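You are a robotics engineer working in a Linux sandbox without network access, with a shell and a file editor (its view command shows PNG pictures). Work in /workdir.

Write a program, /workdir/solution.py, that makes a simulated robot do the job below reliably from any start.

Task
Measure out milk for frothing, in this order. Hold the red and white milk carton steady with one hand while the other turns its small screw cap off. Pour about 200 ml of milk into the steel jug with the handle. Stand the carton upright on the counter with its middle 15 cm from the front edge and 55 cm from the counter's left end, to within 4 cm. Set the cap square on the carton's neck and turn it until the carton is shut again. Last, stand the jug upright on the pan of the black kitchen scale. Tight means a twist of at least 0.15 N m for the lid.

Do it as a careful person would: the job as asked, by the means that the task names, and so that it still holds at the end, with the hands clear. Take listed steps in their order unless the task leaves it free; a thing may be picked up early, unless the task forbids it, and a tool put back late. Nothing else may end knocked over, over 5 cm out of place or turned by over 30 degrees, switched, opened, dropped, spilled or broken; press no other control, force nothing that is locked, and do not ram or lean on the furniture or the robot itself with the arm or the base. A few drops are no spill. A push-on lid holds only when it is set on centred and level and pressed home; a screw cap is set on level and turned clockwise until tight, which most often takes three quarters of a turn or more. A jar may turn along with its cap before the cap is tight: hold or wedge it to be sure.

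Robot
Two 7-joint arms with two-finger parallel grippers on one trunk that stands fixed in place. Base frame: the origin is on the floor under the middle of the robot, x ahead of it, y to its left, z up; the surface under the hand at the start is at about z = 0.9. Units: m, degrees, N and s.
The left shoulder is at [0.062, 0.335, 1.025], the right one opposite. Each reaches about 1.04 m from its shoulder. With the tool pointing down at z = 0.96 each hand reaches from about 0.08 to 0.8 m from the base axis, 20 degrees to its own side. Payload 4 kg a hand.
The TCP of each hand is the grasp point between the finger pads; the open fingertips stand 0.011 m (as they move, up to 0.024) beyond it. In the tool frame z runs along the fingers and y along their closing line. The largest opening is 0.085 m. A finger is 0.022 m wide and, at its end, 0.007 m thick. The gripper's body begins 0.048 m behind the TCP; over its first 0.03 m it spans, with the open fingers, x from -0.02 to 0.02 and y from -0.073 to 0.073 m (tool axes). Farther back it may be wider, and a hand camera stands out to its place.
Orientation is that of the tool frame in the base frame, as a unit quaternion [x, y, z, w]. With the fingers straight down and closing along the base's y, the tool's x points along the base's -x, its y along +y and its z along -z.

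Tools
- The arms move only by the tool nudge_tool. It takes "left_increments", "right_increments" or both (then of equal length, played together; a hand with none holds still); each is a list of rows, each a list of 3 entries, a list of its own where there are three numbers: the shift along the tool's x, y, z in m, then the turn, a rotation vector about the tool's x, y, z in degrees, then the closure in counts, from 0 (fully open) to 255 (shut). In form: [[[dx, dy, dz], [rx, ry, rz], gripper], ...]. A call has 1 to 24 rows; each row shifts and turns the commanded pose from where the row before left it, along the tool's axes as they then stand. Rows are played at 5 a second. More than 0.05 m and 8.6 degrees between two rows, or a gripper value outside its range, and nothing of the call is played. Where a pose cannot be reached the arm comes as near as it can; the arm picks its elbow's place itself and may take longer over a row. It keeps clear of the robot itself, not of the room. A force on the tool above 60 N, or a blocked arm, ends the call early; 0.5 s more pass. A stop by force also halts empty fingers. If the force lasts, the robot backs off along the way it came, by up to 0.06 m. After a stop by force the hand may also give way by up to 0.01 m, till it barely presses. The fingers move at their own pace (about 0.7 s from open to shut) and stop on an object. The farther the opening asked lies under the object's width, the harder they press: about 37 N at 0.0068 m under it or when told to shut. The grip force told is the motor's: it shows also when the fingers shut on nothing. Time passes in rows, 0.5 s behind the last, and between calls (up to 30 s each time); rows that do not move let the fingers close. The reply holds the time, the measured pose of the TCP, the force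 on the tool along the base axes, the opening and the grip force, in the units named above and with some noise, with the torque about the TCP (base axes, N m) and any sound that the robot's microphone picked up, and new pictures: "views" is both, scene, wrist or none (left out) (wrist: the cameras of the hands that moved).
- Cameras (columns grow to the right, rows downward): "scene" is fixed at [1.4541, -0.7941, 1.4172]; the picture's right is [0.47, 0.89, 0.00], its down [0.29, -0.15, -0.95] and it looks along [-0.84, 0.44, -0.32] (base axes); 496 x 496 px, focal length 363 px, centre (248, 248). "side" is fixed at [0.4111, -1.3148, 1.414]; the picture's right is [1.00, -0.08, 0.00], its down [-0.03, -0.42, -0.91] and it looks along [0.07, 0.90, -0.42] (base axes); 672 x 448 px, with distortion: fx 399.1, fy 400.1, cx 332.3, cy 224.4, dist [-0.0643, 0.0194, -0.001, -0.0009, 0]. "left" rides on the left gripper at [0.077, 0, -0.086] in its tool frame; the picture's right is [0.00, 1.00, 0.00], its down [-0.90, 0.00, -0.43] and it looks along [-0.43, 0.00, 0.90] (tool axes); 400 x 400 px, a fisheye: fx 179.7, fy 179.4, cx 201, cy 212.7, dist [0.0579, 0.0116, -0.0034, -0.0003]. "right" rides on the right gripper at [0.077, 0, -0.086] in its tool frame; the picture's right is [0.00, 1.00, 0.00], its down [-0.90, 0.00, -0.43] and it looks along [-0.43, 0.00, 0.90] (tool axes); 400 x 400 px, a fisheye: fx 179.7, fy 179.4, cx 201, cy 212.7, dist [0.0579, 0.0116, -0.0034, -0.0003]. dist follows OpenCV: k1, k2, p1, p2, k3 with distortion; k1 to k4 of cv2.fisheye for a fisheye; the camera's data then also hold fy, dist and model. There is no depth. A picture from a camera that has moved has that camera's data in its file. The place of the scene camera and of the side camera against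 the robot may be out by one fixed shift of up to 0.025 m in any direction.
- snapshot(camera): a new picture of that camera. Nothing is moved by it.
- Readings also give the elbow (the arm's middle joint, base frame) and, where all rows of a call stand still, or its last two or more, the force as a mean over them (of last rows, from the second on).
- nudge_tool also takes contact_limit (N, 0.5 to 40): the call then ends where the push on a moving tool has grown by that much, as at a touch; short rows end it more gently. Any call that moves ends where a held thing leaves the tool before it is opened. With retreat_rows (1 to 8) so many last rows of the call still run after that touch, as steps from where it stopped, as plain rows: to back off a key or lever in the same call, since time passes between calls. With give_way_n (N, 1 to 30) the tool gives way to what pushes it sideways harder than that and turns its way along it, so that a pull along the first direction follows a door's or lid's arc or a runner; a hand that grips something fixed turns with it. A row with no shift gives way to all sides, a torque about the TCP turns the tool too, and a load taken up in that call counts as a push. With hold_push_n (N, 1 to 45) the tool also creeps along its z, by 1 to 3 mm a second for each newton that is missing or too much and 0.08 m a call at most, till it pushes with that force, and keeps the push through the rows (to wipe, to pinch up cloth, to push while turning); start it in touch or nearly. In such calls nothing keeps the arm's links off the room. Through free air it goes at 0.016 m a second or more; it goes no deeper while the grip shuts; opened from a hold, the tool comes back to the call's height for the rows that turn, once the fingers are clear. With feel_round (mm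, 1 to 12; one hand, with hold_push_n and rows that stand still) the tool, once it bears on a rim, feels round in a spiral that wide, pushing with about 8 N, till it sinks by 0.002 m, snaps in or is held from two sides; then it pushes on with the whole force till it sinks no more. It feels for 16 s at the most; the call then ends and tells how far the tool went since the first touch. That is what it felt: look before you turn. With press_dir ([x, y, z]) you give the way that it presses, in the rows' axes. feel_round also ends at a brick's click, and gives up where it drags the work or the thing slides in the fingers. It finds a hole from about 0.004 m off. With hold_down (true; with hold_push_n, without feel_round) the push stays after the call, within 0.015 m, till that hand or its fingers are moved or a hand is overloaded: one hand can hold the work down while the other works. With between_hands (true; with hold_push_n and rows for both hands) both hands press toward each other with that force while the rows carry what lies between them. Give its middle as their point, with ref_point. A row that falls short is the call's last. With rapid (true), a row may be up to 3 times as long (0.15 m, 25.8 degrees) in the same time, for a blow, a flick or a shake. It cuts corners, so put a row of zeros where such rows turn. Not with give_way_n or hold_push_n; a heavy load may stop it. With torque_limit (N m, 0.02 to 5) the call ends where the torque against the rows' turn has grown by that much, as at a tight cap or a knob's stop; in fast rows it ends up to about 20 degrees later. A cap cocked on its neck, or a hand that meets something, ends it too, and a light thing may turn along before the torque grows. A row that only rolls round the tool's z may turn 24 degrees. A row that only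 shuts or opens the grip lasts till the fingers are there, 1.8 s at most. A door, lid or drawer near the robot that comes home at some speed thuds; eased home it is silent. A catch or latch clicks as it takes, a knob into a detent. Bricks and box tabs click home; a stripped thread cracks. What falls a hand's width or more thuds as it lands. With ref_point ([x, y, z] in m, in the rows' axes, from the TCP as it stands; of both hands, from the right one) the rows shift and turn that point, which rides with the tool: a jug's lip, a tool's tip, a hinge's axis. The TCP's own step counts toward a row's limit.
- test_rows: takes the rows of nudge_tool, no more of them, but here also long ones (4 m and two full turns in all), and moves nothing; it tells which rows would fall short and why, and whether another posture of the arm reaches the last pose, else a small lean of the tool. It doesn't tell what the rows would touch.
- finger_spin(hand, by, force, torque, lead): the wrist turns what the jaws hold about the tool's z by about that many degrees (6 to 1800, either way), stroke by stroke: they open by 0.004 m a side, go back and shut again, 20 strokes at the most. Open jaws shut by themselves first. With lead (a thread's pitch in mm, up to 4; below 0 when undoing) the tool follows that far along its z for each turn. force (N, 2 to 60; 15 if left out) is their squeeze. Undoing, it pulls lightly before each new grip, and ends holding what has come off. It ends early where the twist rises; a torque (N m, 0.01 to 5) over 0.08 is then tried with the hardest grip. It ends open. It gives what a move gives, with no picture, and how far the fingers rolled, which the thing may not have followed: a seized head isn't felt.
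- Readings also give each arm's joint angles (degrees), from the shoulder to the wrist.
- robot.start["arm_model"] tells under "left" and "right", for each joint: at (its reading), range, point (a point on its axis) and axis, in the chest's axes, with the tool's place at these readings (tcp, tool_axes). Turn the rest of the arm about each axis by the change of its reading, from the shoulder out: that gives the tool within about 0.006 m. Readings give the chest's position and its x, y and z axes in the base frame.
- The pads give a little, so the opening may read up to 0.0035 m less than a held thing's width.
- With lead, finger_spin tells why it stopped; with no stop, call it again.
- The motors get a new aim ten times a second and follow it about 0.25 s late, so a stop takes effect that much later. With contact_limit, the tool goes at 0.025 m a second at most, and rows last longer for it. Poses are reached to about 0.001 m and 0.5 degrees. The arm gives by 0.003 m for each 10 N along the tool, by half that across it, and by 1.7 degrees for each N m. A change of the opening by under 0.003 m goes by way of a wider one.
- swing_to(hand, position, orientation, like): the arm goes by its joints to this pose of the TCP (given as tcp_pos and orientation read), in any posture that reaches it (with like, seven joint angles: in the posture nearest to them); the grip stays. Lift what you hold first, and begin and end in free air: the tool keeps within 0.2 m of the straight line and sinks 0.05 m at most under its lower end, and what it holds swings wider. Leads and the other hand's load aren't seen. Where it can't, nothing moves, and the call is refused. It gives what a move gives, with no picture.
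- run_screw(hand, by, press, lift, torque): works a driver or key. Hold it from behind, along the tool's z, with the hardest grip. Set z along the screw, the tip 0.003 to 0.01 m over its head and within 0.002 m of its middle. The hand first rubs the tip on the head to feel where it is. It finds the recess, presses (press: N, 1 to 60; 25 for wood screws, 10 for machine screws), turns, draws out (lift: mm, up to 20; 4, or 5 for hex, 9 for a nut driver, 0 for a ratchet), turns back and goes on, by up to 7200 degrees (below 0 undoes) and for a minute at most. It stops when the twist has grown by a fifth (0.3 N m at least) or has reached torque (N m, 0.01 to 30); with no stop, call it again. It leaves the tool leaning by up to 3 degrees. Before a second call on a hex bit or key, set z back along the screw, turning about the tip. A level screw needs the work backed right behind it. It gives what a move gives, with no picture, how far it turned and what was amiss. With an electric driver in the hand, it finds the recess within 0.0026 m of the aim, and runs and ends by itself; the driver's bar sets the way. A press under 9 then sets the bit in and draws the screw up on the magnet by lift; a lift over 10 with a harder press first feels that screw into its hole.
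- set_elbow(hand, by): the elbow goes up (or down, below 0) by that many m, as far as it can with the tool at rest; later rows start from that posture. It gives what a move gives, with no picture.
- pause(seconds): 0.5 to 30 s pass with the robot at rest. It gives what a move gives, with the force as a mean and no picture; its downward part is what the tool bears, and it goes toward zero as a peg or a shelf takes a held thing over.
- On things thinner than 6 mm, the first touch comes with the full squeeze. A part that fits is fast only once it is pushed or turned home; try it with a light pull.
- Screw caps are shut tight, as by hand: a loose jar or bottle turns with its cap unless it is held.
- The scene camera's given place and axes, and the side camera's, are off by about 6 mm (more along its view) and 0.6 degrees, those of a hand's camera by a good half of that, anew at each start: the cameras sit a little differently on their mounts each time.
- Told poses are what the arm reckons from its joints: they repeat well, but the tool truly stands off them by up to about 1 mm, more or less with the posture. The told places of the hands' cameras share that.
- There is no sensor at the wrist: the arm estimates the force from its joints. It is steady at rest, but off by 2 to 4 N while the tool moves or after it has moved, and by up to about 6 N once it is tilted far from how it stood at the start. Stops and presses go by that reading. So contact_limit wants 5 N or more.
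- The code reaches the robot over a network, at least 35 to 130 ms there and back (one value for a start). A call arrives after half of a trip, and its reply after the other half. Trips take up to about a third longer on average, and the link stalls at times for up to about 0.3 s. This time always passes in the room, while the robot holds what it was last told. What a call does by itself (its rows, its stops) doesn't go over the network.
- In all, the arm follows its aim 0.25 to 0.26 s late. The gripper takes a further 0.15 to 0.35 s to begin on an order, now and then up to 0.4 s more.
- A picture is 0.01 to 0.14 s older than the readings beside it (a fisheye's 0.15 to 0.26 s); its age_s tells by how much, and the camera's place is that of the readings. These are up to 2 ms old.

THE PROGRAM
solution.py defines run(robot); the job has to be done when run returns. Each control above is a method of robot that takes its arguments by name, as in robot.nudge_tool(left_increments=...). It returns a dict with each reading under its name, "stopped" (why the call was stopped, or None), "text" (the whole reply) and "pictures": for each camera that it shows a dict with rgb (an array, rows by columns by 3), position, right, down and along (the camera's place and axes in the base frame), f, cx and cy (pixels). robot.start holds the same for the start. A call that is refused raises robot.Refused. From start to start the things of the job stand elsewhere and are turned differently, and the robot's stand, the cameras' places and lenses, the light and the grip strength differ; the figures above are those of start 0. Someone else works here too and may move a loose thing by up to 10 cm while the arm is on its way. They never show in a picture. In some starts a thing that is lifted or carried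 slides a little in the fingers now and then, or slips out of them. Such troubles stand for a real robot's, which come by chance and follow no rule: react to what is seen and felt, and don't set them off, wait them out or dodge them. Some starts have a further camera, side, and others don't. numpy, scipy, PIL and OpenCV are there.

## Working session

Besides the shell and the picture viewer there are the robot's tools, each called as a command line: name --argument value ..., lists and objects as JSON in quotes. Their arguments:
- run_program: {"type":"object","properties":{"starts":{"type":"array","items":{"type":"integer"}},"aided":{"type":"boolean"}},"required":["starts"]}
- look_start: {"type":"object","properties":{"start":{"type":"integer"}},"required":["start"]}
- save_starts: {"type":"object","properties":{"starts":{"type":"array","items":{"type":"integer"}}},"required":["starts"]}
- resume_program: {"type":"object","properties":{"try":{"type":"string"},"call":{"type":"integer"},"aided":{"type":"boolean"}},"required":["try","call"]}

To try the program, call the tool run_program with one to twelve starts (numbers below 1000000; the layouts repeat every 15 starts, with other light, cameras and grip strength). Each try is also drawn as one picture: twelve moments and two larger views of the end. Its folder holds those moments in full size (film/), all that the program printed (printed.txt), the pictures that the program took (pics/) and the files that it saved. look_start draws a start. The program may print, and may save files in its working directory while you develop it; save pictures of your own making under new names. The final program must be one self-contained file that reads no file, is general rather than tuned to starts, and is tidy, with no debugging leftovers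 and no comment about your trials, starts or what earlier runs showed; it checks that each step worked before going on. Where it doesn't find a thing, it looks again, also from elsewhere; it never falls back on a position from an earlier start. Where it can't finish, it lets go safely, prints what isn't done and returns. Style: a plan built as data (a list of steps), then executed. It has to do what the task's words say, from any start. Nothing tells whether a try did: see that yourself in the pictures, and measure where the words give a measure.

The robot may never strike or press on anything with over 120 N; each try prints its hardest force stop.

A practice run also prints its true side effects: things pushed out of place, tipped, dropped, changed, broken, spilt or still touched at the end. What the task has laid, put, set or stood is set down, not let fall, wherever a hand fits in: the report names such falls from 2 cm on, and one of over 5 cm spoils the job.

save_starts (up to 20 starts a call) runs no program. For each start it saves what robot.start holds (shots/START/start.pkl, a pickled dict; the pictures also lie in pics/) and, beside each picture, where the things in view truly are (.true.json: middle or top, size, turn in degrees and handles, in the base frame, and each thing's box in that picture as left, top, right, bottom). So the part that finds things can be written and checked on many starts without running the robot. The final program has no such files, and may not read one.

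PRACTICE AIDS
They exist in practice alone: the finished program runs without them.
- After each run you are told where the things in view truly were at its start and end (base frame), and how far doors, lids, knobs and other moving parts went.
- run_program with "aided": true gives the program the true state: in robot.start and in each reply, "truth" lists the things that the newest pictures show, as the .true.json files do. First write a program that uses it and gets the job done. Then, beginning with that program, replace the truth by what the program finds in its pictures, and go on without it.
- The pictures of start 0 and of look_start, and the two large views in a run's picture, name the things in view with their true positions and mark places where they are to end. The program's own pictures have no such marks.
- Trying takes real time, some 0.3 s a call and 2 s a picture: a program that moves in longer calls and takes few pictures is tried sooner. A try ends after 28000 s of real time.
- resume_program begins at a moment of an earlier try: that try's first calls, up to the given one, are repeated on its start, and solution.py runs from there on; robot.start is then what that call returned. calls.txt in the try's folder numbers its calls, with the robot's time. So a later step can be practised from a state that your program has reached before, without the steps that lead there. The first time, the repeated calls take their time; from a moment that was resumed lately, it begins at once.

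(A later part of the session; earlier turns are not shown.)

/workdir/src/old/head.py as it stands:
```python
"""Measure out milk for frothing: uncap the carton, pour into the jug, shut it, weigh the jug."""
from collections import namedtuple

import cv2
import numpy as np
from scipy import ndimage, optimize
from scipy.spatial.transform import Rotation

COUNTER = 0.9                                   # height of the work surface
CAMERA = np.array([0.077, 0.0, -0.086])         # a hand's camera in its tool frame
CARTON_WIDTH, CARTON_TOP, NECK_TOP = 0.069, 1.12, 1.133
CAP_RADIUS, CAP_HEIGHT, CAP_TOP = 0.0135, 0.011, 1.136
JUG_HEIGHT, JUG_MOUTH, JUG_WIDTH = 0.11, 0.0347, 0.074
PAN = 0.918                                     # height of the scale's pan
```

```bash
cd /workdir && cat src/hand.py
```

```text
# ---------------------------------------------------------------- one hand

class Hand:
    """One arm with its gripper and camera."""

    def __init__(self, robot, side):
        self.robot, self.side = robot, side
        self.reply = robot.start
        self.arm = Kinematics(robot.start["arm_model"][side], np.array(robot.start["chest position"]))
        self.camera_shift = np.zeros(3)
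        self.closure = 0
        self.aim = None
        self.load, self.rest_height = None, None

    def reading(self, name):
        return np.array(self.reply[f"{self.side}_{name}"], float)

    @property
    def place(self):
        return self.reading("tcp_pos")

    @property
    def turn(self):
        return Rotation.from_quat(self.reading("orientation")).as_matrix()

    def look(self):
        picture = self.robot.snapshot(camera=self.side)["pictures"][self.side]
        return View(picture, self.turn @ self.camera_shift)

    def look_at_load(self):
        """A view that is read by places in the tool frame."""
        view = self.look()
        view.position, view.axes = (view.position - self.place) @ self.turn, view.axes @ self.turn
        return view

    def miss(self, p):
        """How far the tool is from a pose, 1 degree counting as 1 mm."""
        angle = np.degrees(Rotation.from_matrix(self.turn.T @ axes(p)).magnitude())
        return max(np.linalg.norm(self.place - p[:3]), 0.001 * angle)

    def route(self, stops, step, turn):
        return [p for a, b in zip([self.aim, *stops], stops) for p in between(a, b, step, turn)]

    def reaches(self, *stops):
        return self.arm.follow(self.reading("joint angles"), self.route(stops, 0.1, 30)) is not None

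    def play(self, poses, **options):
        """Go through closely spaced poses. Returns why it stopped early, or None."""
        for first in range(0, len(poses), 24):
            part, rows = poses[first:first + 24], []
            place, turn = self.place, self.turn
            for p in part:
                goal = axes(p)
                rows.append([(turn.T @ (p[:3] - place)).tolist(),
                             Rotation.from_matrix(turn.T @ goal).as_rotvec(degrees=True).tolist(),
                             self.closure])
                place, turn = p[:3], goal
            self.reply = self.robot.nudge_tool(**{f"{self.side}_increments": rows}, **options)
            self.aim = part[-1]
            if self.reply["stopped"] or self.miss(self.aim) > 0.012:
                self.aim = np.r_[self.place, min(part, key=self.miss)[3:]]
                return self.reply["stopped"] or "it falls short"
        return None

    def swing(self, goal, posture):
        self.reply = self.robot.swing_to(hand=self.side, position=goal[:3].tolist(), like=list(posture),
                                         orientation=Rotation.from_matrix(axes(goal)).as_quat().tolist())
        self.aim = goal
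        if self.reply["stopped"] or self.miss(goal) > 0.012:
            raise Setback(f"the {self.side} hand did not get to its place: {self.reply['stopped']}")

    def go(self, *stops, step=0.04, turn=7.0):
        """Move through free air."""
        stopped = self.play(self.route(stops, step, turn))
        if stopped:
            raise Setback(f"the {self.side} hand was held up: {stopped}")

    def feel(self, goal, step, limit):
        """Move slowly toward a pose. True if the hand met something on the way."""
        return self.play(self.route([goal], step, 4.0), contact_limit=limit) is not None

    def jaws(self, closure):
        self.closure = closure
        self.reply = self.robot.nudge_tool(**{f"{self.side}_increments": [[[0, 0, 0], [0, 0, 0], closure]]})

    def holds(self):
        """Whether the load is in the fingers. A slack grip gets a second to take hold again."""
        if self.reading("grasp_force") < 8:
            self.reply = self.robot.pause(seconds=1.0)
        return self.reading("grasp_force") >= 8 and abs(self.reading("width") - self.load.width) < 0.005

    def check_grip(self):
        if not self.holds():
            raise Setback(f"the {self.load.name} is not in the {self.side} hand")

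    def take(self, thing, grip):
        """Move in on a standing thing and close on it."""
        if self.feel(grip, 0.02, 10):
            raise Setback(f"the {self.side} hand met something on its way to the {thing.name}")
        self.jaws(255)
        self.load, self.rest_height = thing, grip[2]
        self.check_grip()

    def carry(self, *stops, step=0.012, turn=5.0):
        self.go(*stops, step=step, turn=turn)
        self.check_grip()

    def settle(self, height):
        """Lower the load until it stands. A touch above the expected height has to repeat."""
        last = height
        for _ in range(TRIES):
            self.feel(np.r_[self.aim[:2], height - 0.004, self.aim[3:]], 0.004, 8 if self.load is CARTON else 6)
            if self.place[2] < height or abs(self.place[2] - last) < 0.003:
                return
            last = self.place[2]
            self.go(raised(self.aim, 0.004))
        raise Setback(f"the {self.load.name} does not come to stand")

    def let_go(self):
        self.jaws(0)
        self.load = None

    def back_off(self, distance):
        self.go(shifted(self.aim, [0, 0, -distance]), step=0.025)

    def spin(self, by, **options):
        """Turn the cap under the upright tool. Returns why it ended and how far the fingers rolled."""
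        self.reply = self.robot.finger_spin(hand=self.side, by=by, force=30, lead=3 * np.sign(by), **options)
        rough = self.reading("joint angles")[6] + bearing(RIGHT_SHOULDER, self.place)
        y = self.turn[:, 1]
        self.aim = pose(self.place, self.place[2], rough + wrap(np.degrees(np.arctan2(y[0], -y[1])) - rough))
        self.closure = 255 if self.reading("grasp_force") >= 8 else 125
        rolled = re.search(r"fingers rolled: -?([\d.]+)", self.reply["text"])
        return self.reply["stopped"] or "", float(rolled.group(1)) if rolled else 0.0
```

```bash
cd /workdir && cat src/job.py
```

```text
# ---------------------------------------------------------------- the job

LEFT_PARK, LEFT_PARK_POSTURE = pose([0.2, 0.12], 1.22, -55), (50, -7, -5, 81, 0, 106, 0)
LEFT_HOLD_POSTURE = (67, 28, -1, 120, -26, -62, 12)
RIGHT_POSTURE = (0, -4, 0, 70, 0, 98, 0)


class Job:
    """The steps of the task, and what has been found out so far."""

    def __init__(self, robot):
        self.left, self.right = Hand(robot, "left"), Hand(robot, "right")
        self.left_is_out = False
        self.edge, self.end = None, np.inf      # x of the counter's front edge, y of its left end
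        self.seen = {}
        self.print_at_grip, self.slide = None, None
        self.tilt = FULL_TILT

    def spot(self, from_edge, from_end):
        return np.array([self.edge + from_edge, self.end - from_end])

    # Looking

    def fly(self, goal):
        """Take the right hand to a pose, over whatever stands in between."""
        if np.linalg.norm(goal[:2] - self.right.aim[:2]) < 0.1:
            self.right.go(goal)
        else:
            self.right.go(overhead(self.right.aim), overhead(goal), goal)

    def scan(self, what, lookouts, measure, enough):
        """Measure from one lookout after another until the result is clear enough."""
        for y in lookouts:
            self.fly(lookout(y))
            found = measure(self.right.look())
            if found[-1] >= enough:
                return found
        raise Setback(f"{what} is not to be seen")

    def inspect(self, thing, near):
        """Look at a place from close above. True if the thing is there."""
        for _ in range(2):
            if thing is JUG:
                lean = np.interp(np.linalg.norm(near - RIGHT_SHOULDER), [0.66, 0.78], [15, 32])
                self.fly(eye(near, JUG_TOP + 0.2, bearing(RIGHT_SHOULDER, near), lean))
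            else:
                self.fly(eye(near, thing.top + 0.15, 0))
            seen = locate(self.right.look(), thing, near)
            if seen.quality < 0.72:
                return False
            self.seen[thing.name] = seen
            if np.linalg.norm(seen.xy - near) < 0.012:
                break
            near = seen.xy
        return True

    def find(self, thing):
        """Where a thing stands now. If it is not where it last was, the counter is searched."""
        if thing.name in self.seen and self.inspect(thing, self.seen[thing.name].xy):
            return self.seen[thing.name]
        for y in thing.lookouts:
            self.fly(lookout(y))
            guess = search(self.right.look(), thing.look, thing.top, [self.edge + 0.02, y - 0.3],
                           [self.edge + 0.27, min(y + 0.33, self.end - 0.04)], 0.003)
            if guess.quality > 0.55 and self.inspect(thing, guess.xy):
                return self.seen[thing.name]
        raise Setback(f"the {thing.name} is not to be seen")

    def confirm(self, thing, within=0.007):
        """Check, from where the right hand is, that a thing stands where it should."""
        last = self.seen[thing.name]
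        seen = refine(self.right.look(), thing.look, thing.top, last.xy, last.yaw)
        if seen.quality < 0.35 or np.linalg.norm(seen.xy - last.xy) > within:
            raise Setback(f"the {thing.name} is not where it was")

    def find_edge(self):
        self.left.swing(LEFT_PARK, LEFT_PARK_POSTURE)
        self.right.swing(lookout(-0.33), RIGHT_POSTURE)
        grid = level_grid([0.25, -0.55], [0.6, -0.1], COUNTER, 0.003)
        point, _ = self.scan("the counter's front edge", CARTON.lookouts,
                             lambda view: strongest_step(view, brightness, grid), 0.5)
        self.edge = point[0]

    def calibrate(self):
        """Find how the right camera sits on its mount, from the carton seen three ways round."""
        self.right.camera_shift = np.zeros(3)
        near, sights = self.find(CARTON).xy, []
        for azimuth in (0, -80, 80):
            self.right.go(eye(near, CARTON_TOP + 0.15, azimuth))
            view = self.right.look()
            sights.append((self.right.turn, view.position[2] - CARTON_TOP, locate(view, CARTON, near)))
        shift, disagreement = camera_error(sights)
        if disagreement > 0.002 or min(seen.quality for _, _, seen in sights) < 0.72:
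            raise Setback("the looks at the carton disagree")
        self.right.camera_shift = shift

    def find_end(self):
        grid = level_grid([self.edge + 0.06, 0.05], [self.edge + 0.26, 0.55], COUNTER, 0.003).swapaxes(0, 1)
        point, _ = self.scan("the counter's left end", (0.0, 0.06, -0.06),
                             lambda view: strongest_step(view, lambda rgb: -woodiness(rgb), grid), 0.3)
        self.end = point[1]

    # Moving things with the right hand

    def put_down(self, hand, height):
        """Stand the load where it is, let go of it and note its new place."""
        thing = hand.load
        if hand.holds():
            hand.settle(height)
        self.seen[thing.name] = Seen(hand.place[:2], self.seen[thing.name].yaw if thing is JUG else 0, 1, 0)
        hand.let_go()

    def shift(self, thing, grip, goal, clearance):
        """Move a thing over the counter, gripped from above."""
        self.right.go(raised(shifted(grip, [0, 0, -clearance]), 0.015), shifted(grip, [0, 0, -clearance]))
        self.confirm(thing)
        self.right.take(thing, grip)
        self.right.carry(raised(grip, LIFT), raised(goal, LIFT), step=0.015, turn=7.0)
        self.put_down(self.right, goal[2])
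        self.right.back_off(clearance + 0.01)

    def stage_carton(self):
        """Stand the carton where the left hand can take it: clear of the jug, one side toward that hand."""
        for _ in range(TRIES):
            carton = self.find(CARTON)
            off = np.abs([*(carton.xy - self.spot(0.15, 0.595)), wrap(carton.yaw - 45, 90)])
            if all(off < [0.025, 0.055, 10]):
                return
            self.shift(CARTON, pose(carton.xy, 1.094, carton.yaw % 90), pose(self.spot(0.14, 0.63), 1.094, 45), 0.08)
        raise Setback("the carton does not stay where it is put")

    def stage_jug(self):
        """Stand the jug where the left hand can pour into it, its handle pointing away."""
        place = np.array([0.525, self.end - 0.32])
        for _ in range(TRIES):
            jug = self.find(JUG)
            if np.linalg.norm(jug.xy - place) < 0.015 and abs(wrap(jug.yaw - HANDLE_AZIMUTH)) < 12:
                return
            self.shift(JUG, *self.plan_jug_shift(jug, place), 0.06)
        raise Setback("the jug does not stay where it is put")

    def plan_jug_shift(self, jug, place):
        """A grip across the jug's handle and the pose to set it down in, turned as far as the arm allows."""
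        outward = bearing(RIGHT_SHOULDER, jug.xy)
        for tilt, share in itertools.product((0, 20, 35), (1, 0.5, 0)):
            turn = share * wrap(HANDLE_AZIMUTH - jug.yaw)
            azimuths = [jug.yaw + skew + half for skew in (0, 14, -14, 25, -25) for half in range(-360, 361, 180)]
            azimuths = [a for a in azimuths if -140 < a < 200 and (tilt == 0 or abs(a - outward) <= 75)]
            azimuths.sort(key=lambda a: abs(a + turn / 2 - outward) + 2 * abs(wrap(a - jug.yaw, 180)))
            for azimuth in azimuths:
                grip, goal = pose(jug.xy, 0.99, azimuth, tilt), pose(place, 0.99, azimuth + turn, tilt)
                if self.right.reaches(shifted(grip, [0, 0, -0.07]), grip, goal, shifted(goal, [0, 0, -0.07])):
                    return grip, goal
        raise Setback("the jug is out of reach")

    # The carton in the left hand

    def hold_carton(self):
        carton = self.find(CARTON)
        grip = pose(carton.xy, HOLD_Z, -45 + wrap(carton.yaw + 45, 90), 90)
        self.left.swing(raised(shifted(grip, [0, 0, -0.15]), 0.12), LEFT_HOLD_POSTURE)
        self.left_is_out = True
        self.confirm(CARTON)
        self.left.go(shifted(grip, [0, 0, -0.065]))
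        self.confirm(CARTON)
        self.grip_carton(grip)

    def grip_carton(self, grip):
        self.left.take(CARTON, grip)
        self.print_at_grip, self.slide = self.left.look_at_load(), Slide(0.0, 0.0, 1.0)

    def regrip_carton(self):
        """Let the carton stand by itself, then take it again at the usual height."""
        self.put_down(self.left, HOLD_Z + self.slide.down)
        self.grip_carton(pose(self.left.aim, HOLD_Z, self.left.aim[3], 90))

    def watch_slide(self):
        self.slide = carton_slide(self.print_at_grip, self.left.look_at_load())
        if self.slide.quality < 0.6 or abs(self.slide.pitch) > 6 or self.slide.down > 0.03:
            raise Setback("the carton has shifted in the fingers")

    def carry_carton(self, xy, azimuth):
        """Carry the carton upright in short legs, gripping it afresh if it has slid down far."""
        start, goal = pose(self.left.aim, HOLD_Z, self.left.aim[3], 90), pose(xy, HOLD_Z, azimuth, 90)
        for stop in between(start, goal, 0.1, 90):
            if self.slide.down > 0.012:
                self.regrip_carton()
            up = LIFT + self.slide.down
            self.left.carry(raised(start, up), raised(stop, up))
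            self.watch_slide()
            start = stop

    def tipped(self, tilt, short, z):
        """The left hand's pose for a stop of the pouring path."""
        spout = pose(self.seen[JUG.name].xy - short * heading(POUR_AZIMUTH + 90), z, POUR_AZIMUTH, 90, -tilt)
        return shifted(spout, [HOLD_Z + self.slide.down - NECK_TOP, 0, 0])

    def tip_back(self):
        stops = [self.tipped(*stop) for stop in POUR_PATH if stop[0] < -self.left.aim[5]]
        if stops:
            self.left.go(*stops[::-1], step=0.015, turn=5.0)

    def pour(self):
        jug = self.seen[JUG.name]
        self.fly(eye(jug.xy + 0.115 * heading(POUR_AZIMUTH), 1.33, POUR_AZIMUTH + 90, 25))
        self.confirm(JUG)
        self.carry_carton(self.tipped(*POUR_PATH[0])[:2], POUR_AZIMUTH)
        if self.slide.down > 0.012:
            self.regrip_carton()
        self.confirm(JUG)
        for stops in (POUR_PATH[:2], POUR_PATH[2:4]):
            self.left.carry(*[self.tipped(*stop) for stop in stops], turn=4.0)
            self.watch_slide()
        self.left.carry(*[self.tipped(*stop) for stop in POUR_PATH[3:5]], turn=3.0)
        self.left.carry(*[self.tipped(*stop) for stop in POUR_PATH[5:]], turn=1.0)
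        self.left.carry(self.tipped(self.tilt, *POUR_PATH[-1][1:]), turn=0.06)
        self.tip_back()
        self.left.check_grip()

    def stand_carton(self):
        goal = self.spot(0.15, 0.55)
        self.watch_slide()
        if self.left.place[2] > HOLD_Z + 0.01 or np.linalg.norm(self.left.place[:2] - goal) > 0.015:
            self.carry_carton(goal, -45)
            self.regrip_carton()
        if np.linalg.norm(self.find(CARTON).xy - goal) > 0.02:
            raise Setback("the carton is not at its place")

    def release_carton(self):
        """Take both hands clear of the standing carton."""
        self.fly(lookout(-0.48))
        if self.left_is_out:
            self.left.let_go()
            self.left.back_off(0.065)
            self.left.go(raised(shifted(self.left.aim, [0, 0, -0.045]), 0.14))
            self.left.swing(LEFT_PARK, LEFT_PARK_POSTURE)
            self.left_is_out = False

    def leave_carton(self):
        self.release_carton()
        if np.linalg.norm(self.find(CARTON).xy - self.spot(0.15, 0.55)) > 0.025:
            raise Setback("the carton is not at its place")

    # The milk

    def milk_in_jug(self):
        """Millilitres in the jug, judged by the milk's level, or None if that can't be made out."""
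        jug = self.seen[JUG.name]
        for azimuth in (30, 50):
            self.fly(eye(jug.xy - 0.085 * heading(azimuth), 1.21, azimuth, 35))
            view = self.right.look()
            rim = refine(view, JUG_LOOK, JUG_TOP, jug.xy, jug.yaw)
            level, clearness = milk_level(view, rim.xy)
            if rim.quality > 0.6 and clearness > 0.022:
                return AMOUNT + (level - FULL_LEVEL) * ML_PER_METRE
        return None

    def top_up(self):
        """Pour again, a little more steeply, while the jug is clearly short."""
        for _ in range(TRIES):
            amount = self.milk_in_jug()
            if amount is None:
                print("The milk's level could not be seen; the amount rests on the carton's tilt alone.")
                return
            if amount > 0.86 * AMOUNT:
                print(f"The jug holds about {amount:.0f} ml.")
                return
            self.tilt += min((AMOUNT - amount) / ML_PER_DEGREE, 1.5)
            self.pour()
            self.stand_carton()
        raise Setback("the jug stays short of milk")

    # The cap

    def uncap(self):
        carton = self.find(CARTON)
        if not is_capped(self.right.look(), carton.xy):
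            return
        grip = pose(carton.xy, CAP_TOP + 0.011, 0)
        for _ in range(TRIES):
            self.right.closure = 125
            self.right.go(raised(grip, 0.035), grip, step=0.02)
            reason, _ = self.right.spin(-540)
            if "come off" in reason:
                self.right.load = CAP
                self.lay_cap()
                self.find(CAP)
                return
            self.right.jaws(125)
            self.right.back_off(0.035)
        raise Setback(f"the cap does not come off: {reason}")

    def lay_cap(self):
        """Lay the cap on the counter, to the right of the carton."""
        place = pose(self.spot(0.12, 0.79), COUNTER + 0.024, 0)
        self.right.carry(overhead(self.right.aim), step=0.01)
        self.right.carry(overhead(place), raised(place, 0.015), step=0.03, turn=7.0)
        self.put_down(self.right, place[2] + 0.003)
        self.right.back_off(0.05)

    def recap(self):
        neck = self.find(CARTON).xy
        grip = pose(self.find(CAP).xy, COUNTER + 0.0245, 0)
        self.right.closure = 110
        self.right.go(raised(grip, 0.025))
        self.right.take(CAP, grip)
        seat = pose(neck, CAP_TOP + 0.0165, 0)
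        self.right.carry(overhead(grip), overhead(seat), raised(seat, 0.012), step=0.03)
        if not self.right.feel(raised(seat, -0.006), 0.002, 6) or self.right.place[2] > seat[2] + 0.003:
            raise Setback("the cap does not sit on the neck")
        self.right.load, rolled = None, 0.0
        for _ in range(2):
            reason, further = self.right.spin(540, torque=0.3)
            rolled += further
            if reason:
                break
        self.right.back_off(0.04)
        self.right.closure = 0
        if "torque asked" not in reason or rolled < 150:
            raise Setback(f"the cap did not go tight on its thread: {reason}")
        carton = self.find(CARTON)
        if not is_capped(self.right.look(), carton.xy):
            raise Setback("the cap is not on the carton")

    # The scale

    def weigh(self):
        low, high = self.spot(0.15, 0.45), self.spot(0.6, 0.05)
        scale = self.scan("the scale", (0.0, 0.06, -0.06),
                          lambda view: search(view, SCALE_LOOK, PAN, low, high, 0.004), 0.75)
        pan, azimuth = scale.xy + 0.018 * heading(scale.yaw), HANDLE_AZIMUTH - 12

        def holding(xy, lift=0.0):
            return pose(xy - 0.006 * heading(azimuth), JUG_TOP - 0.022 + lift, azimuth, 58)

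        on_pan = holding(pan, PAN - COUNTER)
        if np.linalg.norm(self.seen[JUG.name].xy - pan) > 0.025:
            grip = holding(self.find(JUG).xy)
            self.right.go(raised(shifted(grip, [0, 0, -0.08]), 0.06), shifted(grip, [0, 0, -0.07]))
            self.confirm(JUG)
            self.right.take(JUG, grip)
            before_scale = pan - [0.19, 0]
            self.right.carry(raised(grip, LIFT), holding(before_scale, PAN - COUNTER + LIFT))
            rim = self.right.place[2] + 0.022
            slid = max(rim - rim_height(self.right.look(), before_scale, rim + 0.004), 0.0)
            if slid > 0.018:
                raise Setback("the jug has slid in the fingers")
            self.right.carry(raised(self.right.aim, slid), raised(on_pan, LIFT + slid))
            self.put_down(self.right, on_pan[2] + slid)
            self.right.back_off(0.09)
        else:
            self.fly(shifted(on_pan, [0, 0, -0.09]))
        self.seen[JUG.name] = self.seen[JUG.name]._replace(xy=pan)
        self.confirm(JUG._replace(top=JUG_TOP + PAN - COUNTER), within=0.02)

    # After a setback

    def recover(self):
        """Put down whatever is held, upright, and take both hands clear."""
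        left, right = self.left, self.right
        if left.load and left.holds():
            self.tip_back()
            self.slide = carton_slide(self.print_at_grip, left.look_at_load())
            if abs(self.slide.pitch) > 4:
                left.go(pose(left.aim, left.aim[2] + 0.01, left.aim[3], 90 - np.clip(self.slide.pitch, -10, 22)))
        if left.load:
            self.put_down(left, HOLD_Z)
        if right.load is CAP and right.holds():
            self.lay_cap()
        elif right.load:
            self.put_down(right, right.rest_height)
        if right.aim is None:
            return
        right.let_go()
        if right.aim[2] < OVERHEAD_Z - 0.02:
            right.back_off(0.06)
        if not self.left_is_out:
            right.go(overhead(right.aim), raised(overhead(right.aim), 0.03))
            right.swing(lookout(-0.33), RIGHT_POSTURE)
        self.release_carton()


# Each step: what it achieves, its action, and what has to be set up again before a new try.
Step = namedtuple("Step", "aim action again")
REHOLD = (Job.stage_carton, Job.hold_carton)
RESTAGE = (Job.stage_carton, Job.stage_jug, Job.hold_carton)
PLAN = [
    Step("find the counter's front edge", Job.find_edge, ()),
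    Step("find the carton", Job.calibrate, ()),
    Step("find the counter's left end", Job.find_end, ()),
    Step("stand the carton ready", Job.stage_carton, ()),
    Step("stand the jug ready", Job.stage_jug, ()),
    Step("hold the carton steady", Job.hold_carton, (Job.stage_carton,)),
    Step("turn the cap off", Job.uncap, REHOLD),
    Step("pour the milk into the jug", Job.pour, RESTAGE),
    Step("stand the carton at its place", Job.stand_carton, REHOLD),
    Step("check the amount of milk", Job.top_up, (*RESTAGE, Job.stand_carton)),
    Step("screw the cap on tight", Job.recap, (*REHOLD, Job.stand_carton, Job.uncap)),
    Step("leave the carton standing", Job.leave_carton, (*REHOLD, Job.stand_carton)),
    Step("stand the jug on the scale", Job.weigh, ()),
]


def carry_out(step, job, troubles):
    """Try a step a few times, with everything put down and the hands clear after each setback."""
    for attempt in range(TRIES):
        try:
            for action in (*step.again, step.action) if attempt else (step.action,):
                action(job)
            return True
        except troubles as trouble:
            print(f"While trying to {step.aim}: {trouble}")
        try:
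            job.recover()
        except troubles as trouble:
            print(f"While letting go: {trouble}")
            return False
    return False


def run(robot):
    job = Job(robot)
    for index, step in enumerate(PLAN):
        if not carry_out(step, job, (Setback, robot.Refused)):
            print("Not done:", "; ".join(left_over.aim for left_over in PLAN[index:]))
            return
    print("The job is done.")
```

```bash
cd /workdir && cat src/vision.py src/dev.py
```

```text
# ---------------------------------------------------------------- reading pictures

class View:
    """A picture of a hand's fisheye camera, read by places in the room."""

    def __init__(self, picture, shift=(0.0, 0.0, 0.0)):
        self.picture = picture
        self.image = np.asarray(picture["rgb"], np.float32)
        self.position = np.array(picture["position"]) + shift
        self.axes = np.array([picture["right"], picture["down"], picture["along"]])

    def pixels(self, points):
        """Columns and rows of points, counted from the picture's centre."""
        x, y, z = np.moveaxis((points - self.position) @ self.axes.T, -1, 0)
        radius = np.hypot(x, y) + 1e-9
        angle = np.arctan2(radius, z)
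        scale = angle * np.polyval([*self.picture["dist"][::-1], 1.0], angle ** 2) / radius
        return self.picture["f"] * x * scale, self.picture["fy"] * y * scale

    def colours(self, points):
        column, row = self.pixels(points)
        where = np.stack([column + self.picture["cx"], row + self.picture["cy"]], -1).astype(np.float32)
        found = cv2.remap(self.image, where.reshape(-1, where.shape[-2], 2), None, cv2.INTER_LINEAR)
        return found.reshape(points.shape)

    def shows(self, points):
        """Which points lie inside the picture and are not behind the open fingers."""
        column, row = self.pixels(points)
        return (np.hypot(column, row) < 195) & ((row < 20) | ((row < 70) & (np.abs(column) < 50)))


def level_grid(low, high, z, cell):
    """Points of a level rectangle, indexed by x, then y."""
    xs, ys = np.arange(low[0], high[0], cell), np.arange(low[1], high[1], cell)
    return np.stack(np.meshgrid(xs, ys, [z], indexing="ij"), -1)[:, :, 0]


def redness(rgb):
    red, green, blue = np.moveaxis(rgb, -1, 0)
    return np.clip((red - 2 * green + blue) / (red + green + blue + 40) / 0.3 - 0.1, 0, 1)


def woodiness(rgb):
    red, _, blue = np.moveaxis(rgb, -1, 0)
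    return np.clip((red - blue) / (red + blue + 20) / 0.5, 0, 1)


def brightness(rgb):
    return np.log(rgb.mean(-1) + 10)


def greyness(rgb):
    """High on dull steel and black plastic, low on wood and on anything pale."""
    return 1 - 0.6 * woodiness(rgb) - 0.6 * np.clip(rgb[..., 0] / 200, 0, 1)


def turned(points, yaw):
    return points @ Rotation.from_euler("z", yaw, degrees=True).as_matrix().T


def outline(corners, spacing=0.003):
    """Points along a line that runs anticlockwise round a thing, and their outward normals."""
    corners = np.array(corners, float)
    length = np.r_[0, np.cumsum(np.linalg.norm(np.diff(corners, axis=0), axis=1))]
    marks = np.linspace(0, length[-1], round(length[-1] / spacing) + 1)
    ends = np.stack([np.interp(marks, length, c) for c in corners.T], -1)
    normals = np.cross(np.diff(ends, axis=0), [0, 0, 1])
    return np.stack([(ends[1:] + ends[:-1]) / 2, normals / np.linalg.norm(normals, axis=1)[:, None]])


def ring(radius, first=0, last=360):
    return [(*radius * heading(a), 0) for a in np.linspace(first, last, 40)]


def box(length, width):
    return [(x * length / 2, y * width / 2, 0) for x, y in ((1, 1), (-1, 1), (-1, -1), (1, -1), (1, 1))]


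Look = namedtuple("Look", "edge feature period slack")    # feature: what is high inside the edge
Seen = namedtuple("Seen", "xy yaw size quality")
Slide = namedtuple("Slide", "down pitch quality")

CARTON_LOOK = Look(outline(box(0.0685, 0.0685)), redness, 90, 0.002)
COLLAR_LOOK = Look(outline(ring(0.0167), 0.002), lambda rgb: 1 - redness(rgb), 10, 0.0)
CAP_LOOK = Look(outline(ring(CAP_RADIUS), 0.002), redness, 10, 0.0)
SCALE_LOOK = Look(outline(box(0.22, 0.168), 0.008), greyness, 180, 0.003)
JUG_LOOK = Look(np.concatenate([
    outline(ring(JUG_MOUTH, 20, 138) + [(-0.045, 0.005, 0), (-0.045, -0.005, 0)] + ring(JUG_MOUTH, 222, 340)),
    outline([(0.041, -0.008, -0.012), (0.06, -0.008, -0.012), (0.078, -0.008, -0.025)]),
    outline([(0.078, 0.008, -0.025), (0.06, 0.008, -0.012), (0.041, 0.008, -0.012)])], 1), greyness, 360, 0.0)

Thing = namedtuple("Thing", "name look top width lookouts")
CARTON = Thing("carton", CARTON_LOOK, CARTON_TOP, 0.067, (-0.33, -0.18, -0.48))
JUG = Thing("jug", JUG_LOOK, JUG_TOP, 0.074, (0.0, -0.15, 0.06))
CAP = Thing("cap", CAP_LOOK, COUNTER + CAP_HEIGHT, 2 * CAP_RADIUS, (-0.48, -0.6, -0.33))


def search(view, look, z, low, high, cell=0.002):
    """The best match of a thing's outline at height z whose middle lies in a rectangle."""
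    pad = int(np.linalg.norm(look.edge[0], axis=1).max() / cell) + 4
    grid = level_grid(np.array(low) - pad * cell, np.array(high) + pad * cell, z, cell)
    shown = view.shows(grid)
    feature = ndimage.gaussian_filter(look.feature(view.colours(grid)), 1.0)
    slopes = [slope * shown for slope in np.gradient(np.asarray(feature, np.float32))]
    yaws = np.arange(0, look.period, 10)
    matches = 0
    for axis, slope in enumerate(slopes):
        kernels = np.zeros((len(yaws), 2 * pad + 1, 2 * pad + 1), np.float32)
        for kernel, yaw in zip(kernels, yaws):
            points, normals = turned(look.edge, yaw)
            np.add.at(kernel, tuple(np.round(points[:, :2] / cell + pad).astype(int).T), -normals[:, axis])
        matches = matches + np.array([cv2.matchTemplate(slope, kernel, cv2.TM_CCORR) for kernel in kernels])
    peaks = np.argwhere(matches == ndimage.maximum_filter(matches, 9, mode=("wrap", "nearest", "nearest")))
    peaks = sorted(peaks, key=lambda peak: -matches[tuple(peak)])[:20]
    fits = [refine(view, look, z, grid[i + pad, j + pad, :2], yaws[k]) for k, i, j in peaks]
    return max(fits, key=lambda seen: seen.quality)


def refine(view, look, z, xy, yaw):
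    """Fit an outline closely. The quality is the share of it that lies on a clear edge."""
    fit = np.array([*xy, yaw, 1.0])
    pixel = np.linalg.norm(view.position - [*xy, z]) / view.picture["f"]
    slack = 1.2 * pixel + look.slack
    for reach in np.array([6, 5, 4, 3, 3]) + round(look.slack / pixel):
        points, normals = turned(look.edge, fit[2])
        points = fit[3] * points
        places = points + [*fit[:2], z]
        offsets = np.linspace(-reach, reach, 4 * reach + 1)[:, None] * pixel
        profile = look.feature(view.colours(places + offsets[..., None] * normals))
        fall = np.clip(profile[:-3] - profile[3:], 1e-3, None) ** 4
        found = (fall * (offsets[:-3] + offsets[3:]) / 2).sum(0) / fall.sum(0)
        clear = (profile[:2 * reach].mean(0) - profile[-2 * reach:].mean(0) > 0.1) & view.shows(places)
        moves = np.c_[normals[:, :2], np.radians(np.cross(points, normals)[:, 2]), (points * normals).sum(1)]
        miss = found
        for tolerance in (3.0, 1.5, 0.8):
            weights = clear / (1 + (miss / (tolerance * slack)) ** 2)
            change = np.linalg.lstsq(moves * weights[:, None], found * weights, rcond=1e-5)[0]
            miss = found - moves @ change
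        fit += np.clip(change, [-0.01, -0.01, -8, 0.88 - fit[3]], [0.01, 0.01, 8, 1.12 - fit[3]])
    return Seen(fit[:2], wrap(fit[2], look.period), fit[3], np.mean(clear & (np.abs(miss) < slack)))


def locate(view, thing, near):
    """A thing seen from close above. The carton's middle is taken from its white collar."""
    seen = search(view, thing.look, thing.top, near - 0.04, near + 0.04)
    if thing is CARTON:
        collar = refine(view, COLLAR_LOOK, CARTON_TOP + 0.004, seen.xy, 0)
        return seen._replace(xy=collar.xy) if collar.quality > 0.8 else seen
    return seen


def is_capped(view, xy):
    """Whether the carton shows its red cap, and not its white neck."""
    return redness(view.colours(outline(ring(0.0112))[0] + [*xy, NECK_TOP])).mean() > 0.5


def camera_error(sights):
    """How far the camera sits off its told place, in tool axes, from fits of the carton's top
    seen from straight above at several azimuths. Also gives how badly the fits disagree."""
    rows = np.vstack([np.c_[np.eye(2), -turn[:2, :2]] for turn, _, _ in sights])
    places = np.concatenate([seen.xy for _, _, seen in sights])
    solved = np.linalg.lstsq(rows, places, rcond=None)[0]
    nearer = np.median([height * (1 - 1 / seen.size) for _, height, seen in sights])
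    return np.r_[solved[2:], nearer], np.abs(rows @ solved - places).max()


def strongest_step(view, feature, grid):
    """Where along a grid's first index a feature rises most, and by how much."""
    shown = view.shows(grid)
    values = np.ma.array(feature(view.colours(grid)), mask=~shown)
    rise = np.ma.median(values[4:] - values[:-4], axis=1).filled(0) * (shown[4:] & shown[:-4]).any(1)
    index = ndimage.gaussian_filter1d(rise, 1.0).argmax()
    return grid[index + 2, 0], rise[index]


def carton_slide(before, now):
    """How the carton has slid along the left tool's x and pitched about its y, from the print on
    its near side in two views in the tool frame."""
    face = level_grid([0.0, -0.028], [0.1, 0.029], -CARTON_WIDTH / 2, 0.0015)

    def pattern(view, millimetres, pitch):
        turn = Rotation.from_euler("y", pitch, degrees=True).as_matrix()
        green = np.log(view.colours((face + [millimetres / 1000, 0, 0]) @ turn.T)[..., 1] + 30)
        detail = ndimage.gaussian_filter(green, 1.0) - ndimage.gaussian_filter(green, 6.0)
        return detail / (np.linalg.norm(detail) + 1e-6)

    def mismatch(change):
        return 0.002 * abs(change[1]) - np.sum(reference * pattern(now, *change))

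    reference = pattern(before, 0, 0)
    guess = min(((x, pitch) for x in range(-40, 7, 2) for pitch in range(-24, 25, 2)), key=mismatch)
    fit = optimize.minimize(mismatch, guess, method="Nelder-Mead",
                            options={"initial_simplex": guess + np.eye(3, 2), "xatol": 0.1})
    return Slide(-fit.x[0] / 1000, fit.x[1], -fit.fun)


def rim_height(view, xy, highest):
    """The height of the held jug's rim, a bright line round its dark inside."""
    points, normals = outline(ring(JUG_MOUTH))
    middles = np.stack([level_grid(xy - 0.005, xy + 0.0051, z, 0.001) for z in highest - np.arange(0, 0.036, 0.001)])
    rims = middles[..., None, :] + points
    rise = brightness(view.colours(rims)) - brightness(view.colours(rims - 0.0015 * normals))
    score = np.clip(rise, -0.3, 0.3).mean(-1)
    return middles[np.unravel_index(score.argmax(), score.shape)][2]


def milk_level(view, xy):
    """The height at which the milk, which lies in shade, meets the jug's far wall, and how clearly."""
    heights = np.arange(COUNTER + 0.008, COUNTER + 0.085, 0.001)
    radii = np.interp(heights - COUNTER, [0.005, 0.045, 0.09], [0.041, 0.0385, 0.0355])
    away = bearing(view.position, xy)
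    wall = np.array([[(*(xy + radius * heading(away + angle)), z) for angle in range(-20, 50, 2)]
                     for z, radius in zip(heights, radii)])
    light = view.colours(wall).mean((1, 2))
    rise = ndimage.gaussian_filter1d(light / light[-12:].mean(), 3.0, order=1)
    weights = np.clip(rise - 0.5 * rise.max(), 1e-9, None)
    return weights @ heights / weights.sum(), rise.max()


# ---- development only
import pickle, time, sys, traceback
class Spy:
    def __init__(s, robot):
        s._r = robot; s.start = robot.start; s.Refused = robot.Refused; s.n = 0; s.last = robot.start; s.t0 = time.time()
    def __getattr__(s, name):
        f = getattr(s._r, name)
        def call(**k):
            t0 = time.time(); r = f(**k); dt = time.time() - t0
            names = [fr.name for fr in traceback.extract_stack()[:-1]]
            names = [n for n in names[names.index('carry_out') + 1:] if n not in ('look', 'look_at_load', 'play', 'go', '<lambda>')] if 'carry_out' in names else ['x']
            if name == 'snapshot':
                s.n += 1; cam = k['camera']; tag = '.'.join(names[:1] + names[1:][-1:])
                hand = getattr(JOB[0], cam)
                pickle.dump(dict(pic=r['pictures'][cam], last={a: b for a, b in s.last.items() if a not in ('pictures','arm_model')}, truth=r.get('truth'), cam=cam, cal=hand.camera_shift), open(f'snap_{s.n:03d}_{tag}.pkl', 'wb'))
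                short = {'milk carton': 'C', 'lid': 'L', 'steel milk jug': 'J'}
                tt = ' '.join(f"{short[t['name']]}{t['centre']}{t['yaw']:.0f}/{t['tilt']}" for t in r.get('truth') or [] if t['name'] in short).replace(', ', ',')
                print(f'  snap {s.n} {tag}', tt)
            elif 'time' in r:
                s.last = r
                h = k.get('hand') or ('left' if 'left_increments' in k or name == 'pause' else 'right')
                ex = ' | '.join(l for l in r['text'].split('\n') if not l.startswith(('left_', 'right_', 'chest', 'time', 'head pan')) and 'joints allow' not in l)
                ex = ex.replace("the force on the tool changed by as much as was asked; the commanded pose now lies on the row's line, as far along as the tool got", 'FORCE')
                tilt = np.degrees(np.arccos(Rotation.from_quat(r[h + '_orientation']).as_matrix()[2, 0]))
                print(f"  {r['time']:.1f} {'.'.join(names[:1] + names[1:][-1:])} {h[0]} ({dt:.0f}s) P{r[h+'_tcp_pos']} J{[round(a) for a in r[h+'_joint angles']]} F{r[h+'_ft_force']} w{r[h+'_width']} g{r[h+'_grasp_force']}".replace(', ', ','), f't{tilt:.2f}' if h == 'left' else '', ex[:200])
            return r
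        return call
JOB = []
def _traced(f):
    def g(*a, **k):
        r = f(*a, **k); print('    =', f.__name__, ' '.join(str(np.round(np.asarray(x, float), 4)) for x in (r if isinstance(r, tuple) else (r,)))); return r
    return g
for _n in ('locate', 'carton_slide', 'rim_height', 'milk_level', 'camera_error', 'strongest_step', 'is_capped'): globals()[_n] = _traced(globals()[_n])
_init = Job.__init__
def _new(self, robot): _init(self, robot); JOB.append(self)
Job.__init__ = _new
def display(job):
    S = job.seen['jug'].xy
    job.right.go(eye(S + [-0.16, -0.03], 1.15, 15, 45)); job.right.look()
def capwide(job):
    job.fly(lookout(-0.48)); job.right.look()
PLAN.append(Step('display', display, ()))
PLAN.insert(7, Step('capwide', capwide, ()))
_run = run
def run(robot):
    spy = Spy(robot)
    try: _run(spy)
    except Exception: print(traceback.format_exc()[-900:])
    print('real', time.time() - spy.t0)
    print(' ' * 3000 + 'end')
```

```bash
cd /workdir && cat vt.py ss.py held.py t6.py; ls runs | tail -20; ls runs/014_start1 | head -100
```

```text
import sys,glob,pickle,re,time
src=open('src/head.py').read()+''.join(open(f'src/{n}.py').read() for n in ('motion','vision','hand','job'))
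exec(src)
def snaps(runs,pat):
    for d in sorted(glob.glob(runs)):
        for f in sorted(glob.glob(d+'/snap*.pkl')):
            tag=f.split('snap_')[1][4:-4]
            if re.fullmatch(pat,tag):
                s=pickle.load(open(f,'rb')); s['T']={t['name']:t for t in s['truth'] or []}; s['run']=d; s['tag']=tag; s['name']=d.split('/')[1].replace('_start','/')+' '+f.split('snap_')[1][:-4]
                s['R']=Rotation.from_quat(s['last'][s['cam']+'_orientation']).as_matrix()
                yield s
def jug(s):
    t=s['T']['steel milk jug']; return np.array(t['centre'][:2])-0.0195*heading(t['yaw']), t['yaw'], t['centre'][2]+0.055
def ew(s):
    t=s['T']['counter front strip']['top']; return t[0]-0.13,t[1]+0.65
import sys,glob,pickle,numpy as np,re
from mont import mont
d=sys.argv[1]; pat=sys.argv[2]; cols=int(sys.argv[3]); sc=float(sys.argv[4]); rows=int(sys.argv[5]) if len(sys.argv)>5 else 400
F=[f for f in sorted(glob.glob(d+'/snap*.pkl')) if re.search(pat,f.split('/')[-1])]
mont([np.ascontiguousarray(pickle.load(open(f,'rb'))['pic']['rgb'][:rows,:,::-1]) for f in F],'v/a.png',cols,sc,[f.split('/')[-2].split('start')[1]+' '+f.split('/')[-1][5:-4] for f in F])
import sys,glob,pickle,numpy as np,re
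from scipy.spatial.transform import Rotation
for d in sorted(glob.glob(sys.argv[1])):
    out=[]
    for f in sorted(glob.glob(d+'/snap*.pkl')):
        s=pickle.load(open(f,'rb')); T={t['name']:t for t in s['truth'] or []}; tag=f.split('snap_')[1][4:-4]; l=s['last']
        for h in ('left','right'):
            if l[h+'_grasp_force']<10: continue
            w=l[h+'_width']; n='lid' if w<0.04 else 'milk carton' if w<0.070 else 'steel milk jug'
            if n not in T or not re.search(sys.argv[2],n): continue
            R=Rotation.from_quat(l[h+'_orientation']).as_matrix(); c=np.array(T[n]['centre'],float)
            if n[0]=='s': y=np.radians(T[n]['yaw']); c[:2]-=0.0195*np.array([np.cos(y),np.sin(y)])
            v=R.T@(c-l[h+'_tcp_pos'])*1000
            out.append(f"{tag[:9]}({v[0]:.0f},{v[1]:.0f},{v[2]:.0f};{T[n]['tilt']})")
    print(d[9:], ' '.join(out))
import sys,glob,pickle,numpy as np
sys.path.insert(0,'src')
from cam import *
from mont import mont
ims=[];labs=[]
for d in sorted(glob.glob(sys.argv[1])):
    for tag in ('scaleA','display'):
        f=glob.glob(d+f'/snap*_{tag}.pkl')[0]; s=pickle.load(open(f,'rb'))
        T={t['name']:t for t in s['truth']}
        S=np.array(T['kitchen scale pan']['top'])
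        ims.append(plane(s['pic'],S+[-0.095,0,0],[0,-1,0],[-1,0,0],0.08,0.0005)[80:240]); labs.append(d[-7:]+tag)
mont(ims,'v/a.png',4,1,labs)
012_start12
012_start14
012_start15
012_start17
012_start24
012_start6
012_start7
012_start8
013_start1
013_start10
013_start11
013_start14
013_start6
013_start7
014_start1
014_start10
014_start11
014_start14
014_start6
014_start7
calls.txt
film
film.png
pics
printed.txt
snap_001_find_edge.scan.pkl
snap_002_calibrate.find.pkl
snap_003_calibrate.inspect.pkl
snap_004_calibrate.pkl
snap_005_calibrate.pkl
snap_006_calibrate.pkl
snap_007_find_end.scan.pkl
snap_008_stage_carton.inspect.pkl
snap_009_stage_carton.confirm.pkl
snap_010_stage_carton.inspect.pkl
snap_011_stage_jug.find.pkl
snap_012_stage_jug.inspect.pkl
snap_013_stage_jug.confirm.pkl
snap_014_stage_jug.inspect.pkl
snap_015_hold_carton.inspect.pkl
snap_016_hold_carton.confirm.pkl
snap_017_hold_carton.confirm.pkl
snap_018_hold_carton.grip_carton.pkl
snap_019_uncap.inspect.pkl
snap_020_uncap.pkl
snap_021_uncap.inspect.pkl
snap_022_capwide.pkl
snap_023_pour.confirm.pkl
snap_024_pour.watch_slide.pkl
snap_025_recover.pkl
snap_026_stage_carton.inspect.pkl
snap_027_stage_carton.inspect.pkl
snap_028_stage_jug.inspect.pkl
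snap_029_hold_carton.inspect.pkl
snap_030_hold_carton.confirm.pkl
snap_031_hold_carton.confirm.pkl
snap_032_hold_carton.grip_carton.pkl
snap_033_pour.confirm.pkl
snap_034_pour.watch_slide.pkl
snap_035_recover.pkl
snap_036_stage_carton.inspect.pkl
snap_037_stage_carton.confirm.pkl
snap_038_stage_carton.inspect.pkl
snap_039_stage_jug.inspect.pkl
snap_040_hold_carton.inspect.pkl
snap_041_hold_carton.confirm.pkl
snap_042_hold_carton.confirm.pkl
snap_043_hold_carton.grip_carton.pkl
snap_044_pour.confirm.pkl
snap_045_pour.watch_slide.pkl
snap_046_pour.watch_slide.pkl
snap_047_pour.confirm.pkl
snap_048_pour.watch_slide.pkl
snap_049_pour.watch_slide.pkl
snap_050_stand_carton.watch_slide.pkl
snap_051_stand_carton.watch_slide.pkl
snap_052_stand_carton.watch_slide.pkl
snap_053_stand_carton.grip_carton.pkl
snap_054_stand_carton.inspect.pkl
snap_055_top_up.milk_in_jug.pkl
snap_056_recap.inspect.pkl
snap_057_recap.inspect.pkl
snap_058_recover.pkl
snap_059_stage_carton.inspect.pkl
snap_060_hold_carton.inspect.pkl
snap_061_hold_carton.confirm.pkl
snap_062_hold_carton.confirm.pkl
snap_063_hold_carton.grip_carton.pkl
snap_064_stand_carton.watch_slide.pkl
snap_065_stand_carton.inspect.pkl
snap_066_uncap.inspect.pkl
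snap_067_uncap.pkl
snap_068_recap.inspect.pkl
snap_069_recap.inspect.pkl
snap_070_recap.inspect.pkl
snap_071_recap.pkl
snap_072_leave_carton.inspect.pkl
snap_073_weigh.scan.pkl
snap_074_weigh.inspect.pkl
snap_075_weigh.confirm.pkl
snap_076_weigh.pkl
snap_077_weigh.scan.pkl
snap_078_weigh.inspect.pkl
snap_079_weigh.find.pkl
snap_080_weigh.inspect.pkl
snap_081_weigh.find.pkl
snap_082_weigh.inspect.pkl
snap_083_weigh.find.pkl
snap_084_weigh.inspect.pkl
snap_085_weigh.scan.pkl
snap_086_weigh.inspect.pkl
snap_087_weigh.find.pkl
snap_088_weigh.inspect.pkl
snap_089_weigh.find.pkl
snap_090_weigh.inspect.pkl
snap_091_weigh.find.pkl
snap_092_weigh.inspect.pkl
snap_093_weigh.scan.pkl
snap_094_weigh.inspect.pkl
snap_095_weigh.find.pkl
```

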